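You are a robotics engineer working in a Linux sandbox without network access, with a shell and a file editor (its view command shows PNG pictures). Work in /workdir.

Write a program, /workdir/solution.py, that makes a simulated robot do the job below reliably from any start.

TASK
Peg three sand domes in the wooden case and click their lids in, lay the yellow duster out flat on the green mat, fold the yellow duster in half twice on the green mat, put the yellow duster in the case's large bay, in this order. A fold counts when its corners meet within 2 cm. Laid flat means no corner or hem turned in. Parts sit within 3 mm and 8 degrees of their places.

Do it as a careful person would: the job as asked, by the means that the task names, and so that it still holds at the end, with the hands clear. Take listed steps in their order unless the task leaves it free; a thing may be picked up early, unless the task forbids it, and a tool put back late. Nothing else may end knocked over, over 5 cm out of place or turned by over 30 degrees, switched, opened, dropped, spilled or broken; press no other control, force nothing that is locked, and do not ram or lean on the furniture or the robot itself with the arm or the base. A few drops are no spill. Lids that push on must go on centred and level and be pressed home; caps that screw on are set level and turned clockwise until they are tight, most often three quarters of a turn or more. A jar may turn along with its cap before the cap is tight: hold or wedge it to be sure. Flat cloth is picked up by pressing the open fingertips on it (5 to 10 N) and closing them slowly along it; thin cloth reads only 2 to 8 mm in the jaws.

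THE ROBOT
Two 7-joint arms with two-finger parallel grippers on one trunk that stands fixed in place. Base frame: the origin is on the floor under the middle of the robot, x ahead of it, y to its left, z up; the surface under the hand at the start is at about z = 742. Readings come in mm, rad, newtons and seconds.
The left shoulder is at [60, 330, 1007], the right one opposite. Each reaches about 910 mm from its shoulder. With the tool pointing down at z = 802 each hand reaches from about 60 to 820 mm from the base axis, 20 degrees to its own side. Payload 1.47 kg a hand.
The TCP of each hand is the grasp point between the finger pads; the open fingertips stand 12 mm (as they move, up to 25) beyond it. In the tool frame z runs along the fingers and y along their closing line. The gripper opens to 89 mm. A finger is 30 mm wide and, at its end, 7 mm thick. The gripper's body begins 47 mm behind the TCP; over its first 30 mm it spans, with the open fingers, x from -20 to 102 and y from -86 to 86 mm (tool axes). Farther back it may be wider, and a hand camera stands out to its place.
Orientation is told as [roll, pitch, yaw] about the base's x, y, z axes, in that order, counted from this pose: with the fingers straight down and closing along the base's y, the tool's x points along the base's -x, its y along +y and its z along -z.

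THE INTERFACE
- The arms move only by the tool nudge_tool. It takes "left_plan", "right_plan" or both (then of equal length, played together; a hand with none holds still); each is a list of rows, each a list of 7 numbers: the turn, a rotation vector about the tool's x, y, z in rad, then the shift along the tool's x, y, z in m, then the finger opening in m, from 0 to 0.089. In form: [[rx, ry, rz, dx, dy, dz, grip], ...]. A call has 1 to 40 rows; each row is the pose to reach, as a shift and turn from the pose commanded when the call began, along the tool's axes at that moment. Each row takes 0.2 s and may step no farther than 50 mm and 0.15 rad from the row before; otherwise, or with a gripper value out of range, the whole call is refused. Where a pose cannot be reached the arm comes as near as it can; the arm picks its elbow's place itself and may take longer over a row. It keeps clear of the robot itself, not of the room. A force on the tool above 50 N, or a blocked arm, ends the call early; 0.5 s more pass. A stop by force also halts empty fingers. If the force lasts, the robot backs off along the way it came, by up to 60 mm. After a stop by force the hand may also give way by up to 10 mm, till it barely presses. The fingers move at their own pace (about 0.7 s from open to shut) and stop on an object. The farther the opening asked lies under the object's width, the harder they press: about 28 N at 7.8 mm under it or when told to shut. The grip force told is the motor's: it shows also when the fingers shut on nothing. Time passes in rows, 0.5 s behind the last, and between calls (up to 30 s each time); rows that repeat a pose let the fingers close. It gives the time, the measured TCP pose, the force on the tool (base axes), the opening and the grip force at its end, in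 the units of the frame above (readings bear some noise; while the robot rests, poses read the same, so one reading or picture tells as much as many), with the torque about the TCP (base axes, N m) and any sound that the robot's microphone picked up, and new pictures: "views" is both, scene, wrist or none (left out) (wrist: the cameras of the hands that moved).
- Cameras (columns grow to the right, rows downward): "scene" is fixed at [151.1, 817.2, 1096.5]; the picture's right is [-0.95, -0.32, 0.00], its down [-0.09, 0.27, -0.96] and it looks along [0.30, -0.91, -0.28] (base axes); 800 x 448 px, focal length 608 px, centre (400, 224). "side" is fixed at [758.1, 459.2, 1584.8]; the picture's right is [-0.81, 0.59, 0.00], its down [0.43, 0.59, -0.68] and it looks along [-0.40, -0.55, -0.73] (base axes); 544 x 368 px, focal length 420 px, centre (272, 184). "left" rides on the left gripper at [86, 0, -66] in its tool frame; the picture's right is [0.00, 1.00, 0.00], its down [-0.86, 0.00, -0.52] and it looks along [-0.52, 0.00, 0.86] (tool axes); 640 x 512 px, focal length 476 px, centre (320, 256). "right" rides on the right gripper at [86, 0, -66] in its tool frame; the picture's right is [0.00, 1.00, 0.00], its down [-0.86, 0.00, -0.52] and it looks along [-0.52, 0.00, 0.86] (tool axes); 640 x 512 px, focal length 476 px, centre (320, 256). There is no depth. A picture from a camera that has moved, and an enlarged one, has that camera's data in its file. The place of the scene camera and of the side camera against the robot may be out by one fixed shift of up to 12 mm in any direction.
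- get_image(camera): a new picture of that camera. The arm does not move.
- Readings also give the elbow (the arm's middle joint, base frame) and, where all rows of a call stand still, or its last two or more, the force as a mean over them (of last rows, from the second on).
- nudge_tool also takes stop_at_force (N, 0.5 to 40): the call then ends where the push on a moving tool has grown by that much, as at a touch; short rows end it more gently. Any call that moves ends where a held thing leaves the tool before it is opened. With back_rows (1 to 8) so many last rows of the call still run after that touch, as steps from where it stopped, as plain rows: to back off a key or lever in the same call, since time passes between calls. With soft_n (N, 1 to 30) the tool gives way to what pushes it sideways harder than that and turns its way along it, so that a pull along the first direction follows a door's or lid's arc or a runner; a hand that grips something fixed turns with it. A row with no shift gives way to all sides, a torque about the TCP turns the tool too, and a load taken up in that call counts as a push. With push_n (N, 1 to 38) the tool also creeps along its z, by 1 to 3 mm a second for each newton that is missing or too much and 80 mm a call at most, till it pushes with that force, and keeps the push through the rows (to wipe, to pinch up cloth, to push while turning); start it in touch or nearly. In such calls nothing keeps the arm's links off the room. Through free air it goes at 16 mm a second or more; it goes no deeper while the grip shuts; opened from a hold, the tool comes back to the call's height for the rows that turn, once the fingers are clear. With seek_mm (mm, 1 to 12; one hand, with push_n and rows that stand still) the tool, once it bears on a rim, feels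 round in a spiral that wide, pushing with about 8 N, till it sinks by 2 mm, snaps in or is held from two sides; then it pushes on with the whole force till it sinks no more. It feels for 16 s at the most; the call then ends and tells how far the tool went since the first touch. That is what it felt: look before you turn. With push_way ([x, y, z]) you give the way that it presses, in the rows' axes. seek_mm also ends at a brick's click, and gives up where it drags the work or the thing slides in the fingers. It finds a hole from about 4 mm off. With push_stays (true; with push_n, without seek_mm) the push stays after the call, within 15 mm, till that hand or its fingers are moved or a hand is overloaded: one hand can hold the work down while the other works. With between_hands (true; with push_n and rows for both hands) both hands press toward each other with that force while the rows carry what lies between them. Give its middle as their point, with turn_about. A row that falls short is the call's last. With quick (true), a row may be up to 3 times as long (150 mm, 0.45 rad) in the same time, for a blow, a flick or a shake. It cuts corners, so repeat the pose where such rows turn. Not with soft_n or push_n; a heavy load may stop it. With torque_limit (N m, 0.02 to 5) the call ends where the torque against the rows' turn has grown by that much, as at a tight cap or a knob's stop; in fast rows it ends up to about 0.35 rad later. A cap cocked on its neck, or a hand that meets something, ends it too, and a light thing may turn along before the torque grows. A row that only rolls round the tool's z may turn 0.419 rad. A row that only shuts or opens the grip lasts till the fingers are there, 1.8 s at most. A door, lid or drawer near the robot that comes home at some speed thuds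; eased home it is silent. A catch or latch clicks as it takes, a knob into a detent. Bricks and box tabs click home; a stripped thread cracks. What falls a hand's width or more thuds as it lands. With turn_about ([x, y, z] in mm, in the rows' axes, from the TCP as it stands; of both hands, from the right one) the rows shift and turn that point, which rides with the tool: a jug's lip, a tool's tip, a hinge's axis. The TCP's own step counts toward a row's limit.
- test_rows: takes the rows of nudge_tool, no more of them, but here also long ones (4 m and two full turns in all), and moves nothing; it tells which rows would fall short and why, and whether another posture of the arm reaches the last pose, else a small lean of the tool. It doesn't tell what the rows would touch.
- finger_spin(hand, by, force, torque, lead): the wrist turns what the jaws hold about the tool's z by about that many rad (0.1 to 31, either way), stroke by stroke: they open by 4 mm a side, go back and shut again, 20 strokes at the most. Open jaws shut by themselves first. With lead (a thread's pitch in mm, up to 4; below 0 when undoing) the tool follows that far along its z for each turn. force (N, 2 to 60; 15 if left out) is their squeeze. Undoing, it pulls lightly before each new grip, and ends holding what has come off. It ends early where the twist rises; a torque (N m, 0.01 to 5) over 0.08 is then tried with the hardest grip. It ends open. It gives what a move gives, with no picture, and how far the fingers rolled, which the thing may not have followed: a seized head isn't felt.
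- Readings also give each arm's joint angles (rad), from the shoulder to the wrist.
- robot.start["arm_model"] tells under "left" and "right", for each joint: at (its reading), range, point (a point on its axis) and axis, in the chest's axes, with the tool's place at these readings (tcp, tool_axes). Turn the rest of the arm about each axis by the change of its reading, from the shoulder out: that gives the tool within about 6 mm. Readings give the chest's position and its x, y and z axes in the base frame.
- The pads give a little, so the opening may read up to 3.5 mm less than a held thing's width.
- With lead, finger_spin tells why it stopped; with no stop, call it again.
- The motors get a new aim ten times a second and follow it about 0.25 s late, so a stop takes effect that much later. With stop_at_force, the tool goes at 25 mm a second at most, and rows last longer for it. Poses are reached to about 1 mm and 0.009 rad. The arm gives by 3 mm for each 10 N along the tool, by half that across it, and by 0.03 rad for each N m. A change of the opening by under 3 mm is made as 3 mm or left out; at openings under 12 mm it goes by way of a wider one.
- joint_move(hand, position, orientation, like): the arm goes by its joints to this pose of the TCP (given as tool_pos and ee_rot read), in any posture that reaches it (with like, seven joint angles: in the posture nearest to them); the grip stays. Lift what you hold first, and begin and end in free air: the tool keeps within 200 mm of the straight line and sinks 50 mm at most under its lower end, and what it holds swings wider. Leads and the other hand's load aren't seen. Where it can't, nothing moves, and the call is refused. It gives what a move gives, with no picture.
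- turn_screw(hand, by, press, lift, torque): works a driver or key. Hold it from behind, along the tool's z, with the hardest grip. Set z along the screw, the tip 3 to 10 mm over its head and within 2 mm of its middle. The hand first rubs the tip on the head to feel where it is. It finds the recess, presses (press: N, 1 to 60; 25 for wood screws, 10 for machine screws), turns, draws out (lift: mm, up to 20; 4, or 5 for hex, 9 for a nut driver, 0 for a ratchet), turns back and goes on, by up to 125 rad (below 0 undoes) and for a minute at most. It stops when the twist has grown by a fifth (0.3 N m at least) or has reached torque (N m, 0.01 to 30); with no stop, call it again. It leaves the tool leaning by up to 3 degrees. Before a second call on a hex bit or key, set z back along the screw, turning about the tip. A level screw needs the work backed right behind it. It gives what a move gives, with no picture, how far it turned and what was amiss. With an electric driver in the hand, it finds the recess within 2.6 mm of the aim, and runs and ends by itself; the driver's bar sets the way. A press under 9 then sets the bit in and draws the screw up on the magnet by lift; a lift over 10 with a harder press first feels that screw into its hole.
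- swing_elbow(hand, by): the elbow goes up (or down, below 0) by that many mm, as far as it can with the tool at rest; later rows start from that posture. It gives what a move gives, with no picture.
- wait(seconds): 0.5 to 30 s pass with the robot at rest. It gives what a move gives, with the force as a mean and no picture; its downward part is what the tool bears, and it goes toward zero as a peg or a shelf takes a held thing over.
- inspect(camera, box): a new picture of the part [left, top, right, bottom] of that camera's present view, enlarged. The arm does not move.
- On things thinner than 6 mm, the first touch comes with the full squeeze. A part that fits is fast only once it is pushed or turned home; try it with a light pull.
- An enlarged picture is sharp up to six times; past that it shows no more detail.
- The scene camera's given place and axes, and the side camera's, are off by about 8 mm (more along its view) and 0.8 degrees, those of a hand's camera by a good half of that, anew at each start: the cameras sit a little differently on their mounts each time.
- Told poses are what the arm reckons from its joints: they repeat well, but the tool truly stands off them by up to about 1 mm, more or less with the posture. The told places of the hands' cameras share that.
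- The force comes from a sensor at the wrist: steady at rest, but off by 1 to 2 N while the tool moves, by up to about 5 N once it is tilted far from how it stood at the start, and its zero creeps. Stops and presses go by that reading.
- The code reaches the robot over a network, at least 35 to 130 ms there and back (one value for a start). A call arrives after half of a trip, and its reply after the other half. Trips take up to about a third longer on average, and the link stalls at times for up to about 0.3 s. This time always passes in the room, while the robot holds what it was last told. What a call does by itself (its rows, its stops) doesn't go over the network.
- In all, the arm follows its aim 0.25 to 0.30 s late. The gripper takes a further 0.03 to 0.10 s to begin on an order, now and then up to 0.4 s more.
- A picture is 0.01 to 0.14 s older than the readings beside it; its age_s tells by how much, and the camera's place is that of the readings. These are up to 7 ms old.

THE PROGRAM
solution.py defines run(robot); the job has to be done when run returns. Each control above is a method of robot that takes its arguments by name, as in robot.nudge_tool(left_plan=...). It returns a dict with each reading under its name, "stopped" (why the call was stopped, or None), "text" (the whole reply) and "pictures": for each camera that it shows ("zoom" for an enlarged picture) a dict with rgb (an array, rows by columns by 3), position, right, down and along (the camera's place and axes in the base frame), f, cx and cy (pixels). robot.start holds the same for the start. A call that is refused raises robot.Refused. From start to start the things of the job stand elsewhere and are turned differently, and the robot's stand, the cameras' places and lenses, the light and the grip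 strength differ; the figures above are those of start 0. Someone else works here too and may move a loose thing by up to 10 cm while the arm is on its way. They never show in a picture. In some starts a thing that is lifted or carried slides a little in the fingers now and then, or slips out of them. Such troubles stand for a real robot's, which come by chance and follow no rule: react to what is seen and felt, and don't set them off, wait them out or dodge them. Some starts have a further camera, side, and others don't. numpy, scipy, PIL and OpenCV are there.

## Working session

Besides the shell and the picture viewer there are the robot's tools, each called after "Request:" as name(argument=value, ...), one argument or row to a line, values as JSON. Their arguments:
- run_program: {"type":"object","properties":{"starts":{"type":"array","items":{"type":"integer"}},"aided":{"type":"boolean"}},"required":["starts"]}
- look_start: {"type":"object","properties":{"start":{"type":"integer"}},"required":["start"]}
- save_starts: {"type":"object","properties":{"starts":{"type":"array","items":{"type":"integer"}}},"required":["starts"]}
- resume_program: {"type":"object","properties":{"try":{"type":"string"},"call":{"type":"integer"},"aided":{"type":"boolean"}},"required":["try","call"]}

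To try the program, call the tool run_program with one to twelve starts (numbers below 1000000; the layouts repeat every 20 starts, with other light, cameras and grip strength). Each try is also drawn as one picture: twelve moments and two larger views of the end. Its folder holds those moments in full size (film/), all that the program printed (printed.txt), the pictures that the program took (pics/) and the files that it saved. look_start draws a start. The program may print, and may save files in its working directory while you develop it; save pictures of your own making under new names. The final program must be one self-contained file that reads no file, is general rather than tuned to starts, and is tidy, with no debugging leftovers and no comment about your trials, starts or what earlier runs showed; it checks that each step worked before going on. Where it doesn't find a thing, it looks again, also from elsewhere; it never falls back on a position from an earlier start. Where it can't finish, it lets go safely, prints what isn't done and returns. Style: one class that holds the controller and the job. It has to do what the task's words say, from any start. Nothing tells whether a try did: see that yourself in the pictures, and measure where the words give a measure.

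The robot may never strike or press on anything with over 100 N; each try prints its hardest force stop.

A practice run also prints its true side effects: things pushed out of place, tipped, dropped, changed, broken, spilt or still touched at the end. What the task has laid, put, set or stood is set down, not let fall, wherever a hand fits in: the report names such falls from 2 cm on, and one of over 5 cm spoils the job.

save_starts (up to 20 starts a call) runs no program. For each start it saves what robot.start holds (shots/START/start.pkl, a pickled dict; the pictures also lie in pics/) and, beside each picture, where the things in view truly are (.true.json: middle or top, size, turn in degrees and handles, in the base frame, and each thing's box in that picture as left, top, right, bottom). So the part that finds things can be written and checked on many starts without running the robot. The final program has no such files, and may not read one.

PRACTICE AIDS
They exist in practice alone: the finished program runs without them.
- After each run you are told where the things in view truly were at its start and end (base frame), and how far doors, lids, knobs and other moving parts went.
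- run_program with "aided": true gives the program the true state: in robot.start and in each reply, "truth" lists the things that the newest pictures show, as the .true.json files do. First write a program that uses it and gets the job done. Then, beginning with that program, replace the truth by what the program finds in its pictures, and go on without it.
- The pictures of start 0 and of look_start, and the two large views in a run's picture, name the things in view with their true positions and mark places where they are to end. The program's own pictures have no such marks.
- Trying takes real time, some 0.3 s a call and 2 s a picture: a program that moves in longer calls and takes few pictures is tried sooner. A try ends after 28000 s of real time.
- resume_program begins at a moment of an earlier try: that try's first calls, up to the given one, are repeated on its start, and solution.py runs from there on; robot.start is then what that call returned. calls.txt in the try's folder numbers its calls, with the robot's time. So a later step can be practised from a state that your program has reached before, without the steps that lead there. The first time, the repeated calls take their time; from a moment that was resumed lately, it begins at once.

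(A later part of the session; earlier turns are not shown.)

```bash
cd /workdir && cat src/e_cloth.py
```

```text
    # ------------------------------------------------------------------ the duster: looking and pinching

    def rest_pose(self, hand):
        side = 1 if hand == 'left' else -1
        place = np.array([480.0, self.case[1] + 290 if side > 0 else max(self.wall + 230, self.case[1] - 400), 1040.0])
        return place, np.array([self.easy_yaw(hand, place), 0, 0]), 89

    def find_duster(self, name='top'):
        """Looks down on the mat beside the case, and again from elsewhere until the whole duster shows."""
        over = np.array([self.near_x + 180, self.case[1] - 305])
        for attempt in range(5):
            pose = self.view_pose('right', at(over, TABLE), 560, -1.5 * np.pi)
            self.travel({'left': self.rest_pose('left'), 'right': (*pose, 89)}, 860)
            for h in HANDS:
                self.tidy_arm(h)
            self.open_wide('right')
            shape = self.duster_shape(self.picture('right', name))
            self.cloth_truth()  #dbg
            if shape is not None and shape.cut is None:
                return shape
            self.log('look again', None if shape is None else shape.cut)  #dbg
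            aim = shape.cut if shape is not None else self.case[:2] + [100 * attempt - 100, -100]
            over = over + unit(aim - over) * 90
        raise Trouble('the duster is not to be seen whole')

    @staticmethod
    def spot(xy, ridge, inward, opening=40, play=0.0, neat=False, deeper=None, most=np.inf):
        """A place to pinch: the way its ridge will run (give or take play) and the way into the cloth. In a neat
        pinch the inner finger stays put, and the ridge is spread out afterwards. The spot moves by deeper for each
        mm more of opening; a pinch thicker than most has caught a second layer."""
        return SimpleNamespace(xy=xy, ridge=ridge, inward=inward, opening=opening, play=play, neat=neat, most=most,
                               deeper=inward / 2 if deeper is None else deeper, shut=xy + neat * inward * opening / 2)

    def pinch_poses(self, hand, spot):
        """The ways in which a hand can stand on a spot with its fingers' faces along the spot's ridge."""
        found, easy = [], self.easy_yaw(hand, spot.xy)
        floor = min(self.ground(spot.xy, 0), CASE_FLOOR)
        tips = UP * tip_length(spot.opening)
        fingers = tips + [[x, s * (spot.opening / 2 + y), z] for x in (-16, 16) for s in (-1, 1) for y, z in ((8, 0), (20, -25))]
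        for half_turn, off in itertools.product((0, 1, -1), (0, 0.25, -0.25, 0.5, -0.5, 0.8, -0.8, 1.2, -1.2, 1.57)):
            if abs(off) <= spot.play:
                yaw = easy + wrap(spot.ridge - easy, np.pi) + half_turn * np.pi + off
                pose = self.best_pose(hand, at(spot.xy, floor), yaw, leans=np.outer(np.arange(-12, 16) * -0.05, heading(yaw)))
                pose.cost = 2 * pose.cost + abs(off) + 0.15 * abs(yaw - easy)
                axes = axes_of(pose.attitude)
                pose.place = pose.place + axes @ (FINGERTIP - tips)
                outer = pose.place + fingers @ axes.T
                if pose.lack < 6 and (self.ground(outer[:, :2], 6) <= np.maximum(outer[:, 2], floor)).all():
                    found.append(pose)
        return sorted(found, key=lambda pose: pose.cost)[:5]

    def hover(self, openings, ways, clear=45):
        """Brings the hands over the first poses of their ways, ready to follow them."""
        self.travel({h: (*self.free_pose(h, way[0].place + UP * clear, way[0].attitude), openings[h]) for h, way in ways.items()}, 850)
        for h, way in ways.items():
            self.mind_elbow(h, [(pose.place, pose.attitude) for pose in way] + [(way[-1].place + UP * 60, way[-1].attitude)])

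    def gather(self, poses, openings, drifts):
        """Presses the open fingertips down at these poses, shuts them slowly and lifts them a little. Meanwhile each
        hand moves by its drift times the way of a finger."""
        hands = list(poses)
        self.play({h: [(pose.place + UP * 25, pose.attitude, openings[h]), (pose.place + UP * 5, None, None)]
                   for h, pose in poses.items()}, step=25)
        self.shift(hands, 0, push_n=8, hold=3)
        self.say('press', hands)  #dbg
        steps = int(max(openings[h] for h in hands) // 9)
        self.play({h: [(self.place[h] + drifts[h] * (openings[h] - w) / 2, None, w)
                       for w in np.linspace(openings[h], 12, steps)[1:]] for h in hands}, hold=1, push_n=8)
        stalled = hands
        for drift, opening in ((5, 7), (0, 0), (0, 0)):
            self.play({h: [(self.place[h] + UP * 3 + drifts[h] * drift, None, opening), (None, None, None), (None, None, 0)] for h in stalled})
            self.say('shut', stalled)  #dbg
            stalled = [h for h in stalled if self.read(h, 'finger_force') < 14 and self.read(h, 'width') > 5]
            if not stalled:
                break
        self.lift(hands, 25)
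        self.say('lifted', hands)  #dbg

    def pinch(self, spots, ways, clear=45, tries=4):
        """Pinches up a ridge of cloth at each spot. A hand that misses tries again with a larger bite, and one that
        has caught two layers with a smaller one."""
        hands, bites = list(spots), dict.fromkeys(spots, 0.0)
        self.hover({h: spots[h].opening for h in hands}, ways, clear)
        for h, spot in spots.items():
            spot.outer = -np.sign(axes_of(ways[h][0].attitude)[:2, 1] @ spot.inward)
        for attempt in range(tries):
            self.gather({h: SimpleNamespace(place=ways[h][0].place + at(spots[h].deeper * bites[h], 0), attitude=ways[h][0].attitude)
                         for h in hands}, {h: spots[h].opening + bites[h] for h in hands},
                        {h: -self.outward(h, spots[h]) * spots[h].neat for h in hands})
            widths = {h: self.read(h, 'width') for h in hands}
            hands = [h for h in hands if widths[h] < 1.8 or (widths[h] > spots[h].most and attempt < 2)]
            if not hands:
                return
            self.log('MISS', hands, widths)  #dbg
            for h in hands:
                bites[h] += -8 if widths[h] >= 1.8 else 8 if bites[h] >= 0 else 5
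            held = {h: spots[h] for h in hands if self.holds(h)}
            if held:
                self.shift(held, -UP * 24, step=13)
                self.spread(held)
        raise Trouble('a pinch missed')

    def outward(self, hand, spot):
        return axes_of(self.attitude[hand])[:, 1] * spot.outer

    def lift(self, hands, by):
        """Raises the hands, also where something slips from them on the way."""
        try:
            self.play({h: [(*self.free_pose(h, self.place[h] + UP * by, self.attitude[h]), None)] if by > 30
                       else [(self.place[h] + UP * by, None, None)] for h in hands}, step=15)
        except Trouble as trouble:
            if 'left the tool' not in str(trouble):
                raise

    def holds(self, hand):
        return self.grip[hand] < 5 and self.read(hand, 'width') > 0.6

    def spread(self, spots):
        """Undoes pinches: the fingers press and open, in a neat pinch the outer one alone."""
        self.shift(spots, 0, push_n=4, hold=3)
        self.play({h: [(self.place[h] + self.outward(h, spot) * spot.neat * w / 2, None, w)
                       for w in np.linspace(14, min(spot.opening + 8, 89), 4)] for h, spot in spots.items()}, hold=1, push_n=4)

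    def release(self, spots, onward=None):
        """Lets go of cloth that lies: the ridges are spread out, or else tipped over by that much in the way of the drag."""
        self.play({h: [(self.place[h] - UP * 10 - self.outward(h, spot) * 5 * spot.neat, None, None)] for h, spot in spots.items()}, step=7)
        if onward is None:
            self.spread(spots)
        else:
            self.play({h: [(None, None, 20), (self.place[h] + UP * 6, None, None),
                           (*self.free_pose(h, self.place[h] + at(onward, 9), self.attitude[h]), None)] for h in spots}, step=14)
        if self.mode['film']: self.true_corners('open'); [self.zoom(h, self.fingertip(h), 50, 'open') for h in spots]  #dbg
        self.lift(list(spots), 45)

    def let_go(self):
        """Lays whatever cloth the hands still hold on the middle of the mat, opens them and lifts them clear."""
        holding = [h for h in HANDS if self.holds(h)]
        if len(holding) == 1 and self.fingertip(holding[0])[2] > TABLE + 120:
            other = HANDS[holding[0] == 'left']
            self.travel({other: self.rest_pose(other)}, 860)
            above = at([self.near_x + 170, self.left_y - 130], self.fingertip(holding[0])[2])
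            pose = self.best_pose(holding[0], above, self.attitude[holding[0]][0])
            self.play({holding[0]: [(pose.place, pose.attitude, None)]}, step=35)
        for h in holding:
            tip = self.fingertip(h)
            pose = self.best_pose(h, at(tip, self.ground(tip[:2], 25) + 25), self.attitude[h][0])
            self.play({h: [(pose.place, pose.attitude, None)]}, step=35)
        for h in holding:
            self.shift([h], 0, grip=30, hold=1)
            self.lift([h], 45)

    # ------------------------------------------------------------------ the duster: laying

    def lay_by_one(self, spot):
        """Hangs the duster from one spot and drags it out on the mat, so that a corner trails on the left.
        Gives the place where the hand let go, or None if the spot is out of reach."""
        start, end = np.array([self.near_x + 50, self.left_y - 15]), np.array([self.near_x + 290, self.left_y - 360])
        best = None
        for pose in self.pinch_poses('right', spot):
            yaw = pose.attitude[0]
            turn = np.clip(self.easy_yaw('right', end) - yaw, -1, 1)
            way = [self.best_pose('right', tip, yaw + turn * s) for s, tip in
                   ((0.2, at(spot.xy, TABLE + 230)), (1, at(start, TABLE + 455)),
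                    (1, at((start + end) / 2, TABLE + 230)), (1, at(end, TABLE + 18)))]
            cost = pose.cost + sum(p.cost for p in way) / 4
            if max(p.lack for p in way) < 15 and (best is None or cost < best[0]):
                best = cost, pose, way
        if best is None:
            return None
        _, pose, way = best
        self.pinch({'right': spot}, {'right': [pose] + way}, clear=90)
        self.play({'right': [(p.place, p.attitude, None) for p in way[:2]]}, hold=2)
        self.play({'right': [(p.place, p.attitude, None) for p in way[2:]]}, step=38)
        self.say('laid', ['right'])  #dbg
        self.release({'right': spot}, unit(end - start) * 22)
        return end

    @staticmethod
    def lay(end, drag, length, longest, tip=None, from_left=False):
        """A two-handed lay: where it ends, whether it is dragged away from the robot (1) or towards it (-1), the
        length that hangs below the hands, the most that may lie between them, and how far the pinches are tipped over."""
        return SimpleNamespace(end=np.array(end), drag=np.array([drag, 0.0]), length=length, longest=longest, tip=tip, from_left=from_left)

    @staticmethod
    def stations(held, lay, span):
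        """The stations from the pinch up to where the cloth hangs, and from there down to where it lies."""
        middle, angle = (held['left'] + held['right']) / 2, bearing(held['left'] - held['right'])
        turn = wrap(np.pi / 2 - angle)
        end = lay.end - [0, span / 2 * lay.from_left]
        hang = end - lay.drag * (lay.length + 30)
        up = [(middle + (hang - middle) * onward ** 2, angle + turn * onward, TABLE + 25 + lay.length * rise, turn * onward)
              for onward, rise in ((0.25, 0.34), (0.5, 0.68), (0.75, 1), (1, 1))]
        down = [(hang + (end - hang) * s, angle + turn, TABLE + height, turn) for s, height in
                ((0, lay.length + 22), (0.33, lay.length * 0.7), (0.66, lay.length * 0.36), (0.9, 28), (1, 13))]
        return up, down

    def pair_way(self, hand, yaw, stations, span):
        """A hand's poses at stations (middle, direction from right to left, height, turn from the pinch)."""
        return [self.best_pose(hand, at(middle + SIGN[hand] * heading(angle) * span / 2, z), yaw + turn) for middle, angle, z, turn in stations]

    def plan_pair(self, spots, lay=None):
        """Chooses how two hands stand on their spots so that both can follow the whole lay; None if they cannot."""
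        held = {h: spots[h].shut for h in HANDS}
        near = norm(held['left'] - held['right'])
        choices = {}
        for h in HANDS:
            choices[h] = []
            for pose in self.pinch_poses(h, spots[h]):
                way = [pose]
                for part, span in enumerate((near, max(near, lay.longest - 8)) if lay else ()):
                    way += self.pair_way(h, pose.attitude[0], self.stations(held, lay, span)[part], span)
                if max(p.lack for p in way) < 15:
                    choices[h].append((pose.cost + np.mean([p.cost for p in way]), way))
        best = None
        for (left_cost, left), (right_cost, right) in itertools.product(*choices.values()):
            gap = min(self.arms_gap(a, b) for a, b in zip(left, right))
            cost = left_cost + right_cost + max(20 - gap, 0) / 20
            if gap > -2 and (best is None or cost < best.cost):
                best = SimpleNamespace(cost=cost, gap=gap, spots=spots, lay=lay, ways={'left': left, 'right': right})
        return best

    def lay_by_two(self, plan, slack=1.0):
        """Pinches, hangs the duster taut between the hands and drags it down onto its place."""
        spots, lay = plan.spots, plan.lay
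        self.log('plan cost %.2f gap %.0f' % (plan.cost, plan.gap))  #dbg
        self.pinch(spots, plan.ways)
        yaws = {h: plan.ways[h][0].attitude[0] for h in HANDS}
        held = {h: self.fingertip(h)[:2] for h in HANDS}
        span = norm(held['left'] - held['right']) - slack

        def follow(stations, **options):
            self.carry_cloth({h: self.pair_way(h, yaws[h], stations, span) for h in HANDS}, **options)

        up = self.stations(held, lay, max(span, lay.longest - 40))[0]
        follow(up, step=40, hold=1)
        self.say('up', HANDS)  #dbg
        if lay.longest > span:
            slack, span = span, lay.longest
            follow(up[-1:], stop_at_force=2.5)
            self.say('taut from %.0f to %.0f' % (slack, norm(self.fingertip('left') - self.fingertip('right'))), HANDS)  #dbg
            span = max(slack, norm(self.fingertip('left') - self.fingertip('right')) - 8)
        down = self.stations(held, lay, span)[1]
        follow(down[:1], hold=2)
        if self.mode['film']: self.picture('left', 'hang'); self.picture('right', 'hang'); self.cloth_truth()  #dbg
        follow(down[1:], step=32)
        self.say('laid', HANDS)  #dbg
        self.release(spots, lay.tip and lay.drag * lay.tip)

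    def both_ways(self, a, b):
        """Two places as (left hand's, right hand's), the likelier order first."""
        middle = (a.point + b.point) / 2
        across = perp(sum(unit(middle - self.shoulder[h][:2]) for h in HANDS))
        return [(a, b), (b, a)][::1 if (a.point - b.point) @ across > 0 else -1]

    # ------------------------------------------------------------------ the duster: unfolding

    def tip_near(self, shape, index):
        """The outline's tip at this index, or a blunt one made there."""
        point = shape.line[index]
        near = [t for t in shape.tips if norm(t.point - point) < 22]
        if not near:
            near = [SimpleNamespace(index=index, point=point, real=0.0, blunt=10.0, inward=unit(shape.centre - point))]
            shape.tips += near
        return min(near, key=lambda t: norm(t.point - point))

    def plan_ends(self, shape, head):
        """A lay by the corner that trailed behind one hand and by the duster's other end."""
        first = self.tip_near(shape, np.argmax(norm(shape.line - head)))
        last = self.tip_near(shape, np.argmax(norm(shape.line - first.point)))
        for left, right in self.both_ways(first, last):
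            across = unit(left.point - right.point)
            spots = {h: self.spot(t.point + unit(t.inward + s * across) * 28, bearing(across), s * across, play=1.57)
                     for h, t, s in (('left', left, -1), ('right', right, 1))}
            plan = self.plan_pair(spots, self.lay([self.near_x + 25, self.left_y - 20], -1, 0.92 * SIDE, 1.35 * SIDE, 22, True))
            if plan:
                plan.likely = [(np.array([1, 0]), 1.0)] + [
                    (unit([-0.3, s]), 0.8 if t is first else 0.35) for t, s in ((left, 1), (right, -1))]
                return plan
        return None

    def plan_hem(self, shape, likely, over):
        """A lay by two neighbouring corners. The outline's tips may be where a fold meets a hem; likely tells in
        which ways the last lay has put true corners outermost, and how surely."""
        openness = np.clip((shape.area / DUSTER.prod() - 0.5) / 0.3, 0.25, 0.8)
        known = [(self.tip_near(shape, np.argmax(shape.line @ way)), value) for way, value in likely]
        for tip in shape.tips:
            tip.trust = max([openness * tip.real] + [value + 0.3 * tip.real for t, value in known if t is tip])
        found = []
        for a, b in itertools.permutations(shape.tips, 2):
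            between = np.roll(shape.line, -a.index, 0)[:(b.index - a.index) % len(shape.line)]
            chord = norm(b.point - a.point)
            if 0.6 * SIDE < chord < 1.12 * SIDE and 2 * len(between) < 1.4 * chord:
                bow = abs(cross(between - a.point, unit(b.point - a.point))).max()
                found.append((a.trust + b.trust - bow / 80 - max(abs(chord - 0.97 * SIDE) - 20, 0) / 100, a, b))
        for score, a, b in sorted(found, key=lambda f: -f[0]):
            self.log('hem', np.round(a.point), np.round(b.point), round(score, 2), round(a.real, 1), round(b.real, 1))  #dbg
            inward = perp(unit(b.point - a.point))
            plans = [self.plan_drag(left, right, inward, over, 3.2 if openness < 0.3 else np.inf) for left, right in self.both_ways(a, b) if score > 0.7]
            if any(plans):
                return min(filter(None, plans), key=lambda plan: plan.cost + 0.5 * plan.lay.drag[0])
        return None

    def plan_drag(self, left, right, inward, over, most):
        """A lay with the hem ahead, and with the same face up unless the duster is to be turned over."""
        across = unit(left.point - right.point)
        onward = np.sign(cross(across, inward)) * (-1 if over else 1)
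        spots = {'left': self.corner_spot(left, -across, inward, most), 'right': self.corner_spot(right, across, inward, most)}
        x = self.near_x + 15 + 30 * over if onward < 0 else max(self.near_x - 25, self.mat[0] + 20) + SIDE + 15 - 30 * over
        plan = self.plan_pair(spots, self.lay([x, self.left_y - SIDE / 2 - 22], onward, SIDE - 15, SIDE - 20, 50 if over else None))
        if plan:
            plan.likely = [(unit([-onward, s]), 0.7) for s in (0.8, -0.8)] + [
                (unit([onward, s]), min(0.4, 0.4 * tip.trust)) for tip, s in ((left, 1), (right, -1))]
        return plan

    def corner_spot(self, tip, along, inward, most):
        if tip.real > 0.5:
            return self.spot(tip.corner + along * 30 + inward * 15, bearing(inward), along, 40, 0.5, True, along / 2 + 0.7 * inward, most)
        into = unit(2 * tip.inward + inward + along)
        return self.spot(tip.point + into * 32, bearing(perp(into)), into, play=1.2, neat=True)

    def single_spots(self, shape, anywhere):
        """Spots to hang the duster from: the outline's far tips, unless anywhere will do, then any part of its rim."""
        for tip in sorted(shape.tips, key=lambda t: -norm(t.point - shape.centre) * self.random.uniform(0.6, 1)) * (not anywhere):
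            yield self.spot(tip.point + tip.inward * 26, bearing(tip.inward), tip.inward, play=1.57)
        for point in self.random.permutation(shape.line[::15]):
            inward = unit(shape.centre - point)
            yield self.spot(point + inward * 26, bearing(inward), inward, play=1.57)

    def pull_hem(self, square, way):
        """Presses two fingertips on the corners of the far hem (way 1) or the near one (-1), and draws them outward
        and apart. Tells whether they were in reach."""
        k = int(np.argmax((square.corners + np.roll(square.corners, -1, 0))[:, 0] * way))
        corners = np.roll(square.corners, -k, 0)
        inward = perp(unit(corners[1] - corners[0]))
        ends = [SimpleNamespace(point=p, blunt=b) for p, b in zip(corners[:2], np.roll(square.blunt, -k))]
        left, right = self.both_ways(*ends)[0]
        across = unit(left.point - right.point)
        spots = {h: self.spot(end.point + unit(inward - s * across) * (17 + end.blunt), bearing(inward), inward, 0, play=0.8)
                 for h, end, s in (('left', left, 1), ('right', right, -1))}
        plan = self.plan_pair(spots)
        if plan is None:
            return False
        room = corners[:2, 0].min() - self.near_x + 5 if way < 0 else self.near_x + 410 - corners[:2, 0].max()
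        onward = -inward * np.clip(room, 0, 75)
        apart = across * (max(square.sides[k - 2] - square.sides[k], 0) + left.blunt + right.blunt + 8) / 2
        for h, s in zip(HANDS, (1, -1)):
            attitude = plan.ways[h][0].attitude
            plan.ways[h].append(self.best_pose(h, at(spots[h].xy + onward + s * apart, TABLE), attitude[0], attitude[1:],
                                               np.outer(np.arange(-15, 16) * 0.05, heading(attitude[0]))))
        self.hover(dict.fromkeys(HANDS, 0), plan.ways)
        self.play({h: [(start.place + UP * 5, start.attitude, None)] for h, (start, _) in plan.ways.items()}, step=22)
        self.shift(HANDS, 0, push_n=4, hold=3)
        self.say('press', HANDS)  #dbg
        self.play({h: [(self.place[h] + end.place - start.place, end.attitude, None)] for h, (start, end) in plan.ways.items()},
                  step=12, hold=1, push_n=4)
        self.say('pulled', HANDS)  #dbg
        self.lift(HANDS, 45)
        return True

    def short_lines(self, square):
        """Lines across the duster, as the points where they leave its outline; those that lack the most length first."""
        a, b, c, d = square.corners
        shares = np.linspace(0.07, 0.93, 5)[:, None]
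        longer = square.sides[::2].max() > square.sides[1::2].max()
        lines = [(a, c, norm(c - a) + 3), (b, d, norm(d - b) + 3)]
        for (p, q, r, s), length in zip(((a, b, d, c), (b, c, a, d)), DUSTER[::1 if longer else -1]):
            lines += [(u, v, length) for u, v in zip(p + shares * (q - p), r + shares * (s - r))]
        found = []
        for u, v, length in lines:
            near = square.line[abs(cross(square.line - u, unit(v - u))) < 5]
            if len(near) > 1:
                ends = near[[(near @ (v - u)).argmin(), (near @ (v - u)).argmax()]]
                found.append((length - norm(ends[1] - ends[0]), ends))
        self.log('lacks', [round(f[0]) for f in found])  #dbg
        return [ends for lack, ends in sorted(found, key=lambda f: -f[0]) if lack > 8]

    def stroke_ways(self, ends):
        """The hands' poses from within the duster out over both ends of a line; None if there is no room for them."""
        ends = min((dict(zip(HANDS, ends[::way])) for way in (1, -1)), key=lambda e: sum(norm(e[h] - self.shoulder[h][:2]) ** 4 for h in HANDS))
        points, yaws, self.end = {}, {}, dict.fromkeys(HANDS, 0)
        for h, other in (HANDS, HANDS[::-1]):
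            out, easy = unit(ends[h] - ends[other]), self.easy_yaw(h, ends[h])
            beyond = [xy for xy in ends[h] + np.arange(-20, 46, 5)[:, None] * out if self.ground(xy, 24) == TABLE and xy[0] > self.mat[0] + 10]
            if not beyond:
                return None
            points[h] = np.array([at(xy, TABLE + z) for xy, z in zip([ends[h] - 60 * out, beyond[-1]] * 2, (2.5, 1.5, 80, 40))])
            yaws[h] = easy + wrap(bearing(perp(out)) - easy, np.pi)
        try:
            return self.stance(points, yaws)
        except Trouble:
            return None

    def stroke(self, square):
        """Brushes outward over both ends of the duster's shortest line, to open what is turned in on top there.
        Each time the other hand holds the duster down. Tells whether there was such a line."""
        ways = next(filter(None, map(self.stroke_ways, self.short_lines(square))), None)
        if ways is None:
            return False
        self.hover(dict.fromkeys(HANDS, 0), ways)
        for h, other in (HANDS, HANDS[::-1]):
            self.play({g: [(way[0].place + UP * z, None, None) for z in (40, 3)] for g, way in ways.items()}, step=25, hold=1)
            self.shift([other], -UP * 3, push_n=6, hold=3)
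            self.say('held', HANDS)  #dbg
            self.play({h: [(pose.place, None, None) for pose in ways[h][:2]]}, step=12, hold=1)
            self.say('stroked', HANDS)  #dbg
            self.lift(HANDS, 40)
        return True

    @staticmethod
    def flaw(square):
        """By how many mm the outline falls short of that of a flat rectangle."""
        if square is None:
            return np.inf
        return max(square.wavy, square.blunt.max() - 2, abs(square.sides[:2] - square.sides[2:]).max() / 2, square.skew / 5,
                   DUSTER.sum() + 4 - square.sides.sum() / 2)

    def flatten(self):
        """Works the duster open by turns of hanging and dragging it, then smooths it; gives its outline. What stays
        turned in is underneath, and comes on top when the duster is turned over."""
        head, likely, chores, before = None, [], [], np.inf
        hangs = closed_lays = open_lays = 0
        for turn in range(self.mode['rounds']):
            try:
                shape = self.find_duster()
                square = self.square_of(shape)
                flaw = self.flaw(square)
                self.log('ROUND after %.0f' % flaw, 'area', round(shape.area), square and ('sides', np.round(square.sides).tolist(), 'wavy', round(square.wavy), 'blunt', np.round(square.blunt).tolist(), 'skew', round(square.skew)))  #dbg
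                if flaw < 7 + min(open_lays + 2 * (not chores), 4):
                    if square.centre[0] < self.near_x + 205 or not self.pull_hem(square, -1):
                        return square
                    self.log('DO nearer')  #dbg
                    continue
                if chores[:1] == ['again'] and flaw > before - 3:
                    chores = [chore for chore in chores if chore != 'again']
                done, before = False, flaw
                while chores and flaw < 65 and not done:
                    chore = chores.pop(0)
                    done = self.stroke(square) if chore in ('stroke', 'again') else (chore > 0 or flaw < 25) and self.pull_hem(square, chore)
                if done:
                    self.log('DO', chore)  #dbg
                    continue
                closed_lays = 0 if shape.area > 0.7 * DUSTER.prod() else closed_lays
                open_lays = open_lays + 1 if flaw < 45 else 0
                if head is not None:
                    plan, slack = self.plan_ends(shape, head), 25
                else:
                    plan, slack = self.plan_hem(shape, likely, open_lays % 3 == self.mode['over']) if closed_lays < 2 else None, 4
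                self.log('DO', 'one' if plan is None else 'hem%+d' % plan.lay.drag[0] + ' over' * bool(plan.lay.tip) if head is None else 'ends')  #dbg
                hem, head, likely, chores = head is None, None, [], []
                if plan:
                    closed_lays += hem
                    self.lay_by_two(plan, slack)
                    likely, strokes = plan.likely, ['stroke', 'again', 'again']
                    chores = strokes + [1, -1] if plan.lay.tip else [1] + strokes + [-1] if plan.lay.drag[0] < 0 else []
                else:
                    hangs, closed_lays = hangs + 1, 0
                    head = next((end for end in map(self.lay_by_one, self.single_spots(shape, hangs % 2 == 0)) if end is not None), None)
            except Trouble as trouble:
                self.log('TROUBLE', trouble)  #dbg
                self.let_go()
        raise Trouble('the duster does not come flat')
```

```bash
cd /workdir && cat src/a_head.py src/a_solid.py src/b_job.py src/b_motion.py
```

```text
"""Pegs three domes in the case, clicks their lids in, then flattens, folds and stows the duster.

Lengths are in mm and angles in rad, in the base frame. A hand's attitude is (yaw, lean x, lean y):
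the fingers point from straight down towards (lean x, lean y) by that vector's length.
"""
import itertools
import json, time  #dbg
from types import SimpleNamespace

import cv2
import numpy as np
from PIL import Image  #dbg
from scipy.optimize import least_squares
from scipy.spatial.distance import cdist
from scipy.spatial.transform import Rotation

HANDS = ('left', 'right')
SIGN = {'left': 1, 'right': -1}
TABLE = 742.0
DOWN = np.diag([-1.0, 1.0, -1.0])
UP = np.array([0.0, 0.0, 1.0])
CAMERA, CAMERA_TILT = np.array([86.0, 0.0, -66.0]), 0.544
FINGERTIP = np.array([0.0, 0.0, 25.0])
PAD = 29.0
UPPER_ARM, FOREARM = 297.7, 351.2
# Balls that enclose a hand (tool axes), and the radii of those along its arm from the wrist back.
HAND_BALLS = np.array([[0, 0, 5, 22], [0, 0, -60, 48], [80, 0, -70, 34], [0, 0, -125, 48], [0, 0, -190, 50],
                       [0, 0, -247, 62]], float)
RADII = np.r_[HAND_BALLS[:, 3], 75, 60, 65, 90, 65]
HAND_EDGES = np.array([[102, 28, -47], [102, -28, -47], [104, 0, -80], [-20, 62, -47], [-20, -62, -47],
                       [20, 62, -47], [20, -62, -47], [-45, 0, -95]], float)
# Points on a finger: across it, outward from its pad, and back from its tip.
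FINGER = np.array([(x, y, z) for x in np.linspace(-14.5, 14.5, 7) for y, z in (
    (0, 0), (3.5, 0), (7, 0), (7, 4), (7, 8), (7, 12), (12, 17), (12, 21), (20, 26), (20, 34), (20, 45),
    (0, 6), (0, 12), (0, 18), (0, 24))])
LEANS = np.array([v for v in itertools.product(np.arange(-20, 21) * 0.05, repeat=2) if np.hypot(*v) < 1.03])

GRID = 50.0
CASE_HALF, BOARD_HALF = np.array([152.0, 115.0]), np.array([100.0, 55.0])
CASE_FLOOR, CASE_TOP, BOARD_TOP, PEG_TOP = TABLE + 6, TABLE + 24, TABLE + 8, TABLE + 13.3
BAY_OFFSET, BAY_HALF, PEG_OFFSET, PEG_BAY_HALF = 37.0, 109.0, -112.2, 33.8
PEG_ROW = (-68.5, 0.0, 68.5)
DUSTER = np.array([312.0, 330.0])
SIDE = DUSTER.mean()


class Trouble(Exception):
    """A step did not go as planned."""


def unit(v):
    v = np.asarray(v, float)
    return v / np.maximum(np.linalg.norm(v, axis=-1, keepdims=True), 1e-9)


def norm(v):
    return np.linalg.norm(v, axis=-1)


def wrap(angle, period=2 * np.pi):
    return (angle + period / 2) % period - period / 2


def heading(angle):
    return np.array([np.cos(angle), np.sin(angle)])


def bearing(v):
    return np.arctan2(v[..., 1], v[..., 0])


def perp(v):
    return np.array([-v[1], v[0]])


def cross(a, b):
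    return a[..., 0] * b[..., 1] - a[..., 1] * b[..., 0]


def at(xy, z):
    return np.array([xy[0], xy[1], z], float)


def local(xy, pose):
    """Places in the axes of a pose (x, y, angle) on the table."""
    ahead = heading(pose[2])
    return (np.asarray(xy)[..., :2] - pose[:2]) @ np.stack([ahead, perp(ahead)], 1)


def placed(xy, pose):
    ahead = heading(pose[2])
    return pose[:2] + np.asarray(xy) @ np.stack([ahead, perp(ahead)])


def outside(*beyond):
    """The distance from a block, given how far a point lies beyond each pair of its faces; negative within."""
    beyond = np.stack(np.broadcast_arrays(*beyond), -1)
    return norm(np.maximum(beyond, 0)) + np.minimum(beyond.max(-1), 0)


def tip_length(opening):
    """How far the fingertips stand beyond the TCP."""
    return FINGERTIP[2] - 13 * (opening / 89) ** 2.5


def finger_points(opening):
    return np.concatenate([FINGER * [1, side, -1] + [0, side * opening / 2, tip_length(opening)] for side in (1, -1)])


def axes_of(attitude):
    """The tool's axes (columns) for one attitude or an array of them."""
    o = np.asarray(attitude, float)
    zero = np.zeros_like(o[..., 0])
    lean = Rotation.from_rotvec(np.stack([o[..., 2], -o[..., 1], zero], -1))
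    return (lean * Rotation.from_rotvec(np.stack([zero, zero, o[..., 0]], -1))).as_matrix() @ DOWN


def attitude_of(axes, yaw_near):
    lean = unit(axes[:2, 2]) * np.arccos(np.clip(-axes[2, 2], -1, 1))
    upright = Rotation.from_rotvec([-lean[1], lean[0], 0]).as_matrix() @ axes
    return np.array([yaw_near + wrap(bearing(-upright[:2, 0]) - yaw_near), *lean])


def angle_between(axes_a, axes_b):
    return Rotation.from_matrix(axes_a.T @ axes_b).magnitude()


def project(pic, points):
    d = np.asarray(points, float) - pic['position']
    depth = np.maximum(d @ pic['along'], 1e-3)
    return np.stack([pic['cx'] + pic['f'] * (d @ pic['right']) / depth,
                     pic['cy'] + pic['f'] * (d @ pic['down']) / depth], -1)


def rays(pic, pixels):
    uv = np.asarray(pixels, float)
    return pic['along'] + ((uv[..., :1] - pic['cx']) * pic['right'] + (uv[..., 1:] - pic['cy']) * pic['down']) / pic['f']


def on_plane(pic, pixels, z):
    d = rays(pic, pixels)
    return pic['position'] + d * (z - pic['position'][2]) / d[..., 2:]


def sphere_points(count):
    k = np.arange(count) + 0.5
    z = 1 - 2 * k / count
    return np.c_[np.sqrt(1 - z * z)[:, None] * heading(2.39996 * k).T, z]


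def turned(kind, parts, rings, step, **handling):
    """A turned thing: convex parts as (radius, height) from its middle, its creases, and the spacing of the points
    that stand for its edges. For handling: its width in the jaws, their opening round it, how far below its middle
    the fingertips may go (best first), how far the hand may lean to put it in, and the height of its middle once
    it is in its place."""
    return SimpleNamespace(kind=kind, parts=[np.array(p, float) for p in parts], rings=rings, step=step, outlines={},
                           radius=max(r for p in parts for r, _ in p), foot=-parts[0][0][1], **handling)


LID = turned('lid', [[(5.6, -6.75), (5.6, -0.25)], [(7.3, -0.25), (7.3, 0.3)], [(6.1, 0.3), (6.1, 1.6), (5.7, 2.4), (4.2, 3.1)]],
             [(5.6, -6.75), (7.3, -0.25), (7.3, 0.3), (6.1, 0.3)], 0.8,
             width=14.4, opening=22, depths=(3.7,), slant=0.23, seat=CASE_FLOOR + 36.3)
DOME = turned('dome', [[(22.6, -18), (22.4, -17), (20.5, -13.5)],
                       [(20.5, -13.5), (20.5, -3), (20.3, 1), (19.6, 5), (18.3, 9), (15.8, 13), (12.2, 16), (9, 18)]],
              [(8.3, 18), (6.35, 18)], 1.8, width=40.8, opening=52, depths=(9, 7, 5), slant=0.55, seat=CASE_FLOOR + 18)
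PEG = turned('peg', [[(12.2, -7), (12.2, -0.6), (11.6, 0)]], [(11.6, 0)], 1.5)
AXES = sphere_points(360)
LID_HANDLE = 6.4


class Job:
    """The controller of both arms and the job that it does."""

    def __init__(self, robot):
        self.robot = robot
        self.reply = robot.start
        model = self.reply['arm_model']
        self.shoulder = {h: np.add(self.reply['chest position'], model[h]['point'][0]) for h in HANDS}
        self.sense = {h: np.sign(model[h]['axis'][0][2]) for h in HANDS}
        self.links = {h: SimpleNamespace(**{k: np.array(v, float) for k, v in model[h].items()}) for h in HANDS}
        self.place, self.attitude, self.grip = {}, {}, {}
        for h in HANDS:
            self.sync(h, rewind=True)
            self.grip[h] = 0.0 if self.read(h, 'finger_force') > 3 else min(89.0, float(self.read(h, 'width')))
        self.wall = self.shoulder['right'][1] - 160
        self.mounts, self.lenses = {h: np.zeros(6) for h in HANDS}, {}
        self.mat, self.near_x, self.left_y, self.case, self.board = None, None, None, None, None
        self.free, self.loose, self.mistaken, self.held = None, {}, [], None
        self.pegged, self.lidded = [None] * 3, [None] * 3
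        self.snaps, self.board_pushes = 0, 0
        self.random = np.random.default_rng(0)
        self.truth, self.shots, self.t0, self.mode = robot.start.get('truth'), 0, time.time(), {}  #dbg

    # ------------------------------------------------------------------ the arms' geometry

    def read(self, hand, name):
        return np.array(self.reply[f'{hand}_{name}'], float)

    def easy_yaw(self, hand, place):
        """The yaw that leaves the last joint in the middle of its range."""
        return bearing(np.asarray(place)[:2] - self.shoulder[hand][:2]) - np.pi

    def arm(self, hand, places, attitudes):
        """Where the arm lies for an array of tool poses, with its elbow up."""
        shoulder, axes = self.shoulder[hand], axes_of(attitudes)
        z = axes[..., 2]
        hand_balls = places[:, None] + HAND_BALLS[:, :3] @ axes.transpose(0, 2, 1)
        flange = hand_balls[:, -1]
        offset = unit((flange - shoulder) * [1, 1, 0])
        for _ in range(3):
            offset = unit(offset - z * (offset * z).sum(1, keepdims=True))
            wrist = flange - 76 * offset
            span, out = norm(wrist - shoulder), unit((wrist - shoulder) * [1, 1, 0])
            rise = np.arcsin((wrist - shoulder)[:, 2] / span) + np.arccos(
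                np.clip((UPPER_ARM ** 2 + span ** 2 - FOREARM ** 2) / (2 * UPPER_ARM * span), -1, 1))
            elbow = shoulder + UPPER_ARM * (out * np.cos(rise)[:, None] + UP * np.sin(rise)[:, None])
            dip = np.arctan2((wrist - elbow)[:, 2], ((wrist - elbow) * out).sum(1)) - 0.222
            forearm = out * np.cos(dip)[:, None] + UP * np.sin(dip)[:, None]
            bend = np.arctan2((z * out).sum(1) * np.sin(dip) - z[:, 2] * np.cos(dip), (z * forearm).sum(1))
            offset = np.where(bend[:, None] > 0.15, forearm, out)
        offset = unit(flange - wrist)
        guess = bearing(places - shoulder) - np.pi - attitudes[:, 0]
        roll = guess + wrap(np.arctan2(-(offset * axes[..., 1]).sum(1), (offset * axes[..., 0]).sum(1)) - guess)
        links = [wrist, (2 * wrist + elbow) / 3, (wrist + 2 * elbow) / 3, elbow, (elbow + shoulder) / 2]
        return SimpleNamespace(axes=axes, balls=np.concatenate([hand_balls, np.stack(links, 1)], 1), wrist=wrist,
                               elbow=elbow, out=out, span=span, bend=bend, roll=roll)

    def wall_shortfall(self, hand, arm):
        """By how much the arm comes too near the wall beside the table."""
        ahead = ((arm.elbow - self.shoulder[hand]) * arm.out).sum(1)
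        swung = self.shoulder[hand][1] + 0.6 * np.minimum(ahead - 52, 0) + 52 * arm.out[:, 1]
        nearest = np.min([(arm.balls[:, :6, 1] - RADII[:6]).min(1) - 25, arm.wrist[:, 1] - 152,
                          np.minimum(arm.elbow[:, 1], swung) - 152], 0)
        return np.maximum(self.wall - nearest, 0)

    def misfit(self, hand, places, attitudes, nearest=190):
        """Zero for tool poses that the arm reaches clear of the room, with its wrist no nearer than that to its
        shoulder; else about the mm that it lacks."""
        arm = self.arm(hand, places, attitudes)
        edges = places[:, None] + HAND_EDGES @ arm.axes.transpose(0, 2, 1)
        lacks = [arm.span - 625, nearest - arm.span, 100 * (0.25 - arm.bend), 100 * (abs(arm.roll) - 2.8),
                 (self.ground(edges, 15) + 8 - edges[..., 2]).max(1),
                 (self.ground(arm.balls[:, 3:7], 40) + 8 + RADII[3:7] - arm.balls[:, 3:7, 2]).max(1)]
        return np.maximum(lacks, 0).sum(0) + self.wall_shortfall(hand, arm)

    def ground(self, xy, margin):
        """The height of what stands at these places: the mat, the case's rim, its large bay or its domes."""
        if self.case is None:
            return np.full(xy.shape[:-1], TABLE)
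        xy = local(xy, self.case)
        blocks = [((PEG_OFFSET, 0), np.array([21, 91]) + margin), ((BAY_OFFSET, 0), BAY_HALF - margin), (0, CASE_HALF + margin)]
        return np.select([(abs(xy - middle) < half).all(-1) for middle, half in blocks], [792.0, CASE_FLOOR, CASE_TOP], TABLE)

    def best_pose(self, hand, tip, yaw, lean=(0, 0), leans=LEANS, flat=True):
        """The pose that fits and leans most nearly as asked, with the fingertips (flat: their lowest edge) at tip."""
        for options in (np.array([lean], float), leans):
            attitudes = np.c_[np.full(len(options), yaw), options]
            axes = axes_of(attitudes)
            places = tip - axes @ FINGERTIP + flat * UP * (15 * abs(axes[:, 2, :1]) + 5 * abs(axes[:, 2, 1:2]))
            lack = self.misfit(hand, places, attitudes)
            cost = norm(options - lean) + 0.1 * lack
            k = np.argmin(cost)
            if lack[k] == 0:
                break
        return SimpleNamespace(place=places[k], attitude=attitudes[k], lack=lack[k], cost=cost[k])

    def arms_gap(self, left, right):
        a, b = (self.arm(h, p.place[None], p.attitude[None]).balls[0] for h, p in zip(HANDS, (left, right)))
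        return (norm(a[:, None] - b) - RADII[:, None] - RADII).min()

    def chain(self, hand, joints):
        """The TCP, the tool's axes, the elbow and the Jacobian for an array of joint angles."""
        links = self.links[hand]
        turn, shift = np.tile(np.eye(3), (len(joints), 1, 1)), self.shoulder[hand] - links.point[0]
        points, axes = [], []
        for point, axis, change in zip(links.point, unit(links.axis), (joints - links.at).T):
            points.append(turn @ point + shift)
            axes.append(turn @ axis)
            turn = turn @ Rotation.from_rotvec(np.outer(change, axis)).as_matrix()
            shift = points[-1] - turn @ point
        tcp = turn @ links.tcp + shift
        jacobian = np.concatenate([np.cross(axes, tcp - points) / 1000, axes], 2).transpose(1, 2, 0)
        return tcp, turn @ links.tool_axes.T, points[3], jacobian

    def reach(self, hand, joints, place, axes):
        """The joint angles and the elbow with which an arm reaches a pose nearby; like the arm, it changes them least."""
        for _ in range(2):
            tcp, tool, elbow, jacobian = self.chain(hand, joints)
            error = np.c_[(place - tcp) / 1000, Rotation.from_matrix(axes @ tool.transpose(0, 2, 1)).as_rotvec()]
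            inverse = jacobian.transpose(0, 2, 1) @ np.linalg.inv(jacobian @ jacobian.transpose(0, 2, 1) + 1e-5 * np.eye(6))
            joints = joints + (inverse @ error[..., None])[..., 0]
        return joints, elbow

    def elbow_room(self, hand, joints, way):
        """How far each of these postures keeps the elbow off the wall and high up, and the joints off their limits
        and off the shoulder's dead point, while the hand follows the way."""
        room, (low, high) = np.full(len(joints), np.inf), self.links[hand].range.T
        for (a, u), (b, v) in zip([(self.place[hand], self.attitude[hand])] + way, way):
            for s in np.linspace(0, 1, 2 + int(norm(b - a) / 30 + norm(v - u) / 0.15))[1:]:
                joints, elbow = self.reach(hand, joints, a + s * (b - a), axes_of(u + s * (v - u)))
                room = np.min([room, elbow[:, 1] - self.wall - 140, elbow[:, 2] - TABLE - 220, abs(elbow[:, 1]) - 60,
                               15 + 100 * np.minimum(joints - low, high - joints).min(1),
                               50 * np.hypot(joints[:, 1], np.cos(joints[:, 2]))], 0)
        return room

    # ------------------------------------------------------------------ motion

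    def mind_elbow(self, hand, way):
        """Swivels an arm about its resting hand where the posture that it has leaves too little room on that way."""
        place, axes = self.place[hand], axes_of(self.attitude[hand])
        postures = [self.read(hand, 'joint angles')[None]]
        if self.elbow_room(hand, postures[0], way)[0] > 18:
            return
        for sign in (1, -1):
            onward = sign * np.eye(7)[0]
            for _ in range(12):
                free = np.linalg.svd(self.chain(hand, postures[-1])[3][0])[2][-1]
                onward = free * np.sign(free @ onward)
                postures.append(self.reach(hand, postures[-1] + 0.2 * onward, place, axes)[0])
            postures.reverse()
        postures = np.concatenate(postures)
        room = self.elbow_room(hand, postures, way)
        room = np.minimum(room[1:-1], (room[:-2] + room[2:]) / 2)
        steps = int(np.argmax(np.minimum(room, 35) - 0.7 * abs(np.arange(-11, 12)))) - 11
        self.log('elbow', hand, steps, np.round(room[[11, 11 + steps]]))  #dbg
        for k in np.linspace(0, steps, 1 + (abs(steps) + 2) // 3)[1:]:
            self.move_joints(hand, place, axes, postures[12 + round(k)])
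        if steps: self.log('   joints off', np.round(self.read(hand, 'joint angles') - postures[12 + steps], 2).tolist())  #dbg

    def sync(self, hand, rewind=False):
        """Takes the measured pose for the commanded one; with rewind, the yaw's whole turns come from the joints."""
        self.place[hand] = self.read(hand, 'tool_pos')
        if rewind:
            yaw = self.easy_yaw(hand, self.place[hand]) - self.sense[hand] * self.read(hand, 'joint angles')[6]
        else:
            yaw = self.attitude[hand][0]
        self.attitude[hand] = attitude_of(self.tool_axes(hand), yaw)

    def tool_axes(self, hand):
        return Rotation.from_euler('xyz', self.read(hand, 'ee_rot')).as_matrix() @ DOWN

    def fingertip(self, hand):
        return self.place[hand] + axes_of(self.attitude[hand]) @ FINGERTIP

    def play(self, ways, step=45.0, hold=0, **options):
        """Takes the hands through their waypoints (place, attitude, opening; None keeps a value) together."""
        turn = 0.13
        if options.get('quick'):
            step, turn = 90.0, 0.33
        now = {h: (self.place[h], self.attitude[h], self.grip[h]) for h in ways}
        poses = {h: [] for h in ways}
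        for points in zip(*ways.values()):
            goal = {h: [old if new is None else np.array(new, float) for old, new in zip(now[h], point)]
                    for h, point in zip(ways, points)}
            rows = max(1, *(int(np.ceil(max(norm(goal[h][0] - now[h][0]) / step,
                                            1.08 * norm(goal[h][1] - now[h][1]) / turn))) for h in ways))
            for h, s in itertools.product(ways, np.arange(1, rows + 1) / rows):
                poses[h].append((now[h][0] + s * (goal[h][0] - now[h][0]), now[h][1] + s * (goal[h][1] - now[h][1]),
                                 float(goal[h][2])))
            now = goal
        for h in ways:
            poses[h] += poses[h][-1:] * hold
        for first in range(0, max(map(len, poses.values())), 40):
            self.nudge({h: poses[h][first:first + 40] for h in ways}, options)
            if self.reply['stopped']:
                if 'stop_at_force' in options:
                    return
                raise Trouble(self.reply['stopped'])

    def nudge(self, poses, options):
        plans = {}
        for h, rows in poses.items():
            back = axes_of(self.attitude[h]).T
            plans[h + '_plan'] = [[*map(float, Rotation.from_matrix(back @ axes_of(o)).as_rotvec()),
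                                   *map(float, back @ (p - self.place[h]) / 1000), g / 1000] for p, o, g in rows]
        self.reply = self.robot.nudge_tool(**plans, **options)
        self.watch()  #dbg
        self.snaps += any(line.startswith('heard') and 'snap' in line for line in self.reply['text'].split('\n'))
        worst = 0
        for h, rows in poses.items():
            self.place[h], self.attitude[h], self.grip[h] = rows[-1]
            off = norm(self.place[h] - self.read(h, 'tool_pos'))
            turned = angle_between(axes_of(self.attitude[h]), self.tool_axes(h))
            felt = self.reply['stopped'] or 'push_n' in options
            if felt or off > 1.5 or turned > 0.02:
                if not felt and (off > 6 or turned > 0.03): self.log('short', h, round(off, 1), round(turned, 3), self.notes())  #dbg
                self.sync(h)
            else:
                self.place[h] = 0.65 * self.place[h] + 0.35 * self.read(h, 'tool_pos')
            worst = max(worst, 0 if felt else off + 100 * turned)
        if worst > 30:
            raise Trouble('a hand fell short of its aim')

    def shift(self, hands, by, grip=None, **options):
        self.play({h: [(self.place[h] + by, None, grip)] for h in hands}, **options)

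    def free_pose(self, hand, place, attitude):
        """The pose, or one near it that fits: leant about the fingertips, and moved off the wall if need be."""
        pose = self.best_pose(hand, place + axes_of(attitude) @ FINGERTIP, attitude[0], attitude[1:], flat=False)
        aside = self.wall_shortfall(hand, self.arm(hand, pose.place[None], pose.attitude[None]))[0]
        return pose.place + [aside, aside, 0], pose.attitude

    def travel(self, goals, height=0.0):
        """Brings hands to (place, attitude, opening) through free air, no lower than height on the way."""
        ways = {}
        for h, (place, attitude, grip) in goals.items():
            start, end = (at(p, max(p[2], height)) for p in (self.place[h], place))
            ways[h] = [(*self.free_pose(h, start + s * (end - start), self.attitude[h] + s * (attitude - self.attitude[h])),
                        grip if s else None) for s in np.linspace(0, 1, 5)] + [(place, attitude, grip)]
        if all(place[2] >= height for place, _, _ in goals.values()):
            ways = {h: way[:-2] + way[-1:] for h, way in ways.items()}
        if all(self.place[h][2] >= height for h in goals):
            ways = {h: way[1:] for h, way in ways.items()}
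        for h, way in ways.items():
            self.mind_elbow(h, [pose[:2] for pose in way])
        self.play(ways, quick=True, hold=1)

    def move_joints(self, hand, place, axes, like):
        self.reply = self.robot.joint_move(hand=hand, position=place.tolist(), like=[float(q) for q in like],
                                           orientation=Rotation.from_matrix(axes @ DOWN).as_euler('xyz').tolist())
        self.watch()  #dbg
        self.sync(hand, rewind=True)
        if self.reply['stopped']:
            raise Trouble(self.reply['stopped'])

    def posture(self, hand, place, attitude):
        """Goes to a pose by the joints, ending with the elbow up and the shoulder half turned."""
        arm = self.arm(hand, place[None], attitude[None])
        way, sense = bearing(arm.out[0]), self.sense[hand]
        first = 0.5 * way + 0.1 if hand == 'right' else way
        self.move_joints(hand, place, axes_of(attitude), [sense * first, 0, sense * (way - first), 2, 0, 1.2, sense * arm.roll[0]])

    def tidy_arm(self, hand):
        """Brings an elbow that has strayed sideways or down back up."""
        place, attitude = self.place[hand], self.attitude[hand]
        strayed = norm(self.read(hand, 'elbow') - self.arm(hand, place[None], attitude[None]).elbow[0])
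        if strayed > 90 or abs(self.read(hand, 'joint angles')[0]) > 1.4:
            self.posture(hand, place, attitude)

    def open_wide(self, hand):
        if self.read(hand, 'width') < 87:
            self.shift([hand], 0, grip=89, hold=2)

    def view_pose(self, hand, aim, distance, yaw, tilt=0.0):
        """The pose that fits and has the camera look at aim from that far, as nearly as it can from straight above
        (or tilted by so much, with the tool more upright)."""
        lean = (tilt - CAMERA_TILT) * heading(yaw)
        attitudes = np.c_[np.full(len(LEANS) + 1, yaw), np.r_[[lean], LEANS]]
        axes = axes_of(attitudes)
        places = aim - axes @ (CAMERA + distance * np.array([-np.sin(CAMERA_TILT), 0, np.cos(CAMERA_TILT)]))
        k = np.argmin(norm(attitudes[:, 1:] - lean) + 0.1 * self.misfit(hand, places, attitudes))
        return places[k], attitudes[k]
```

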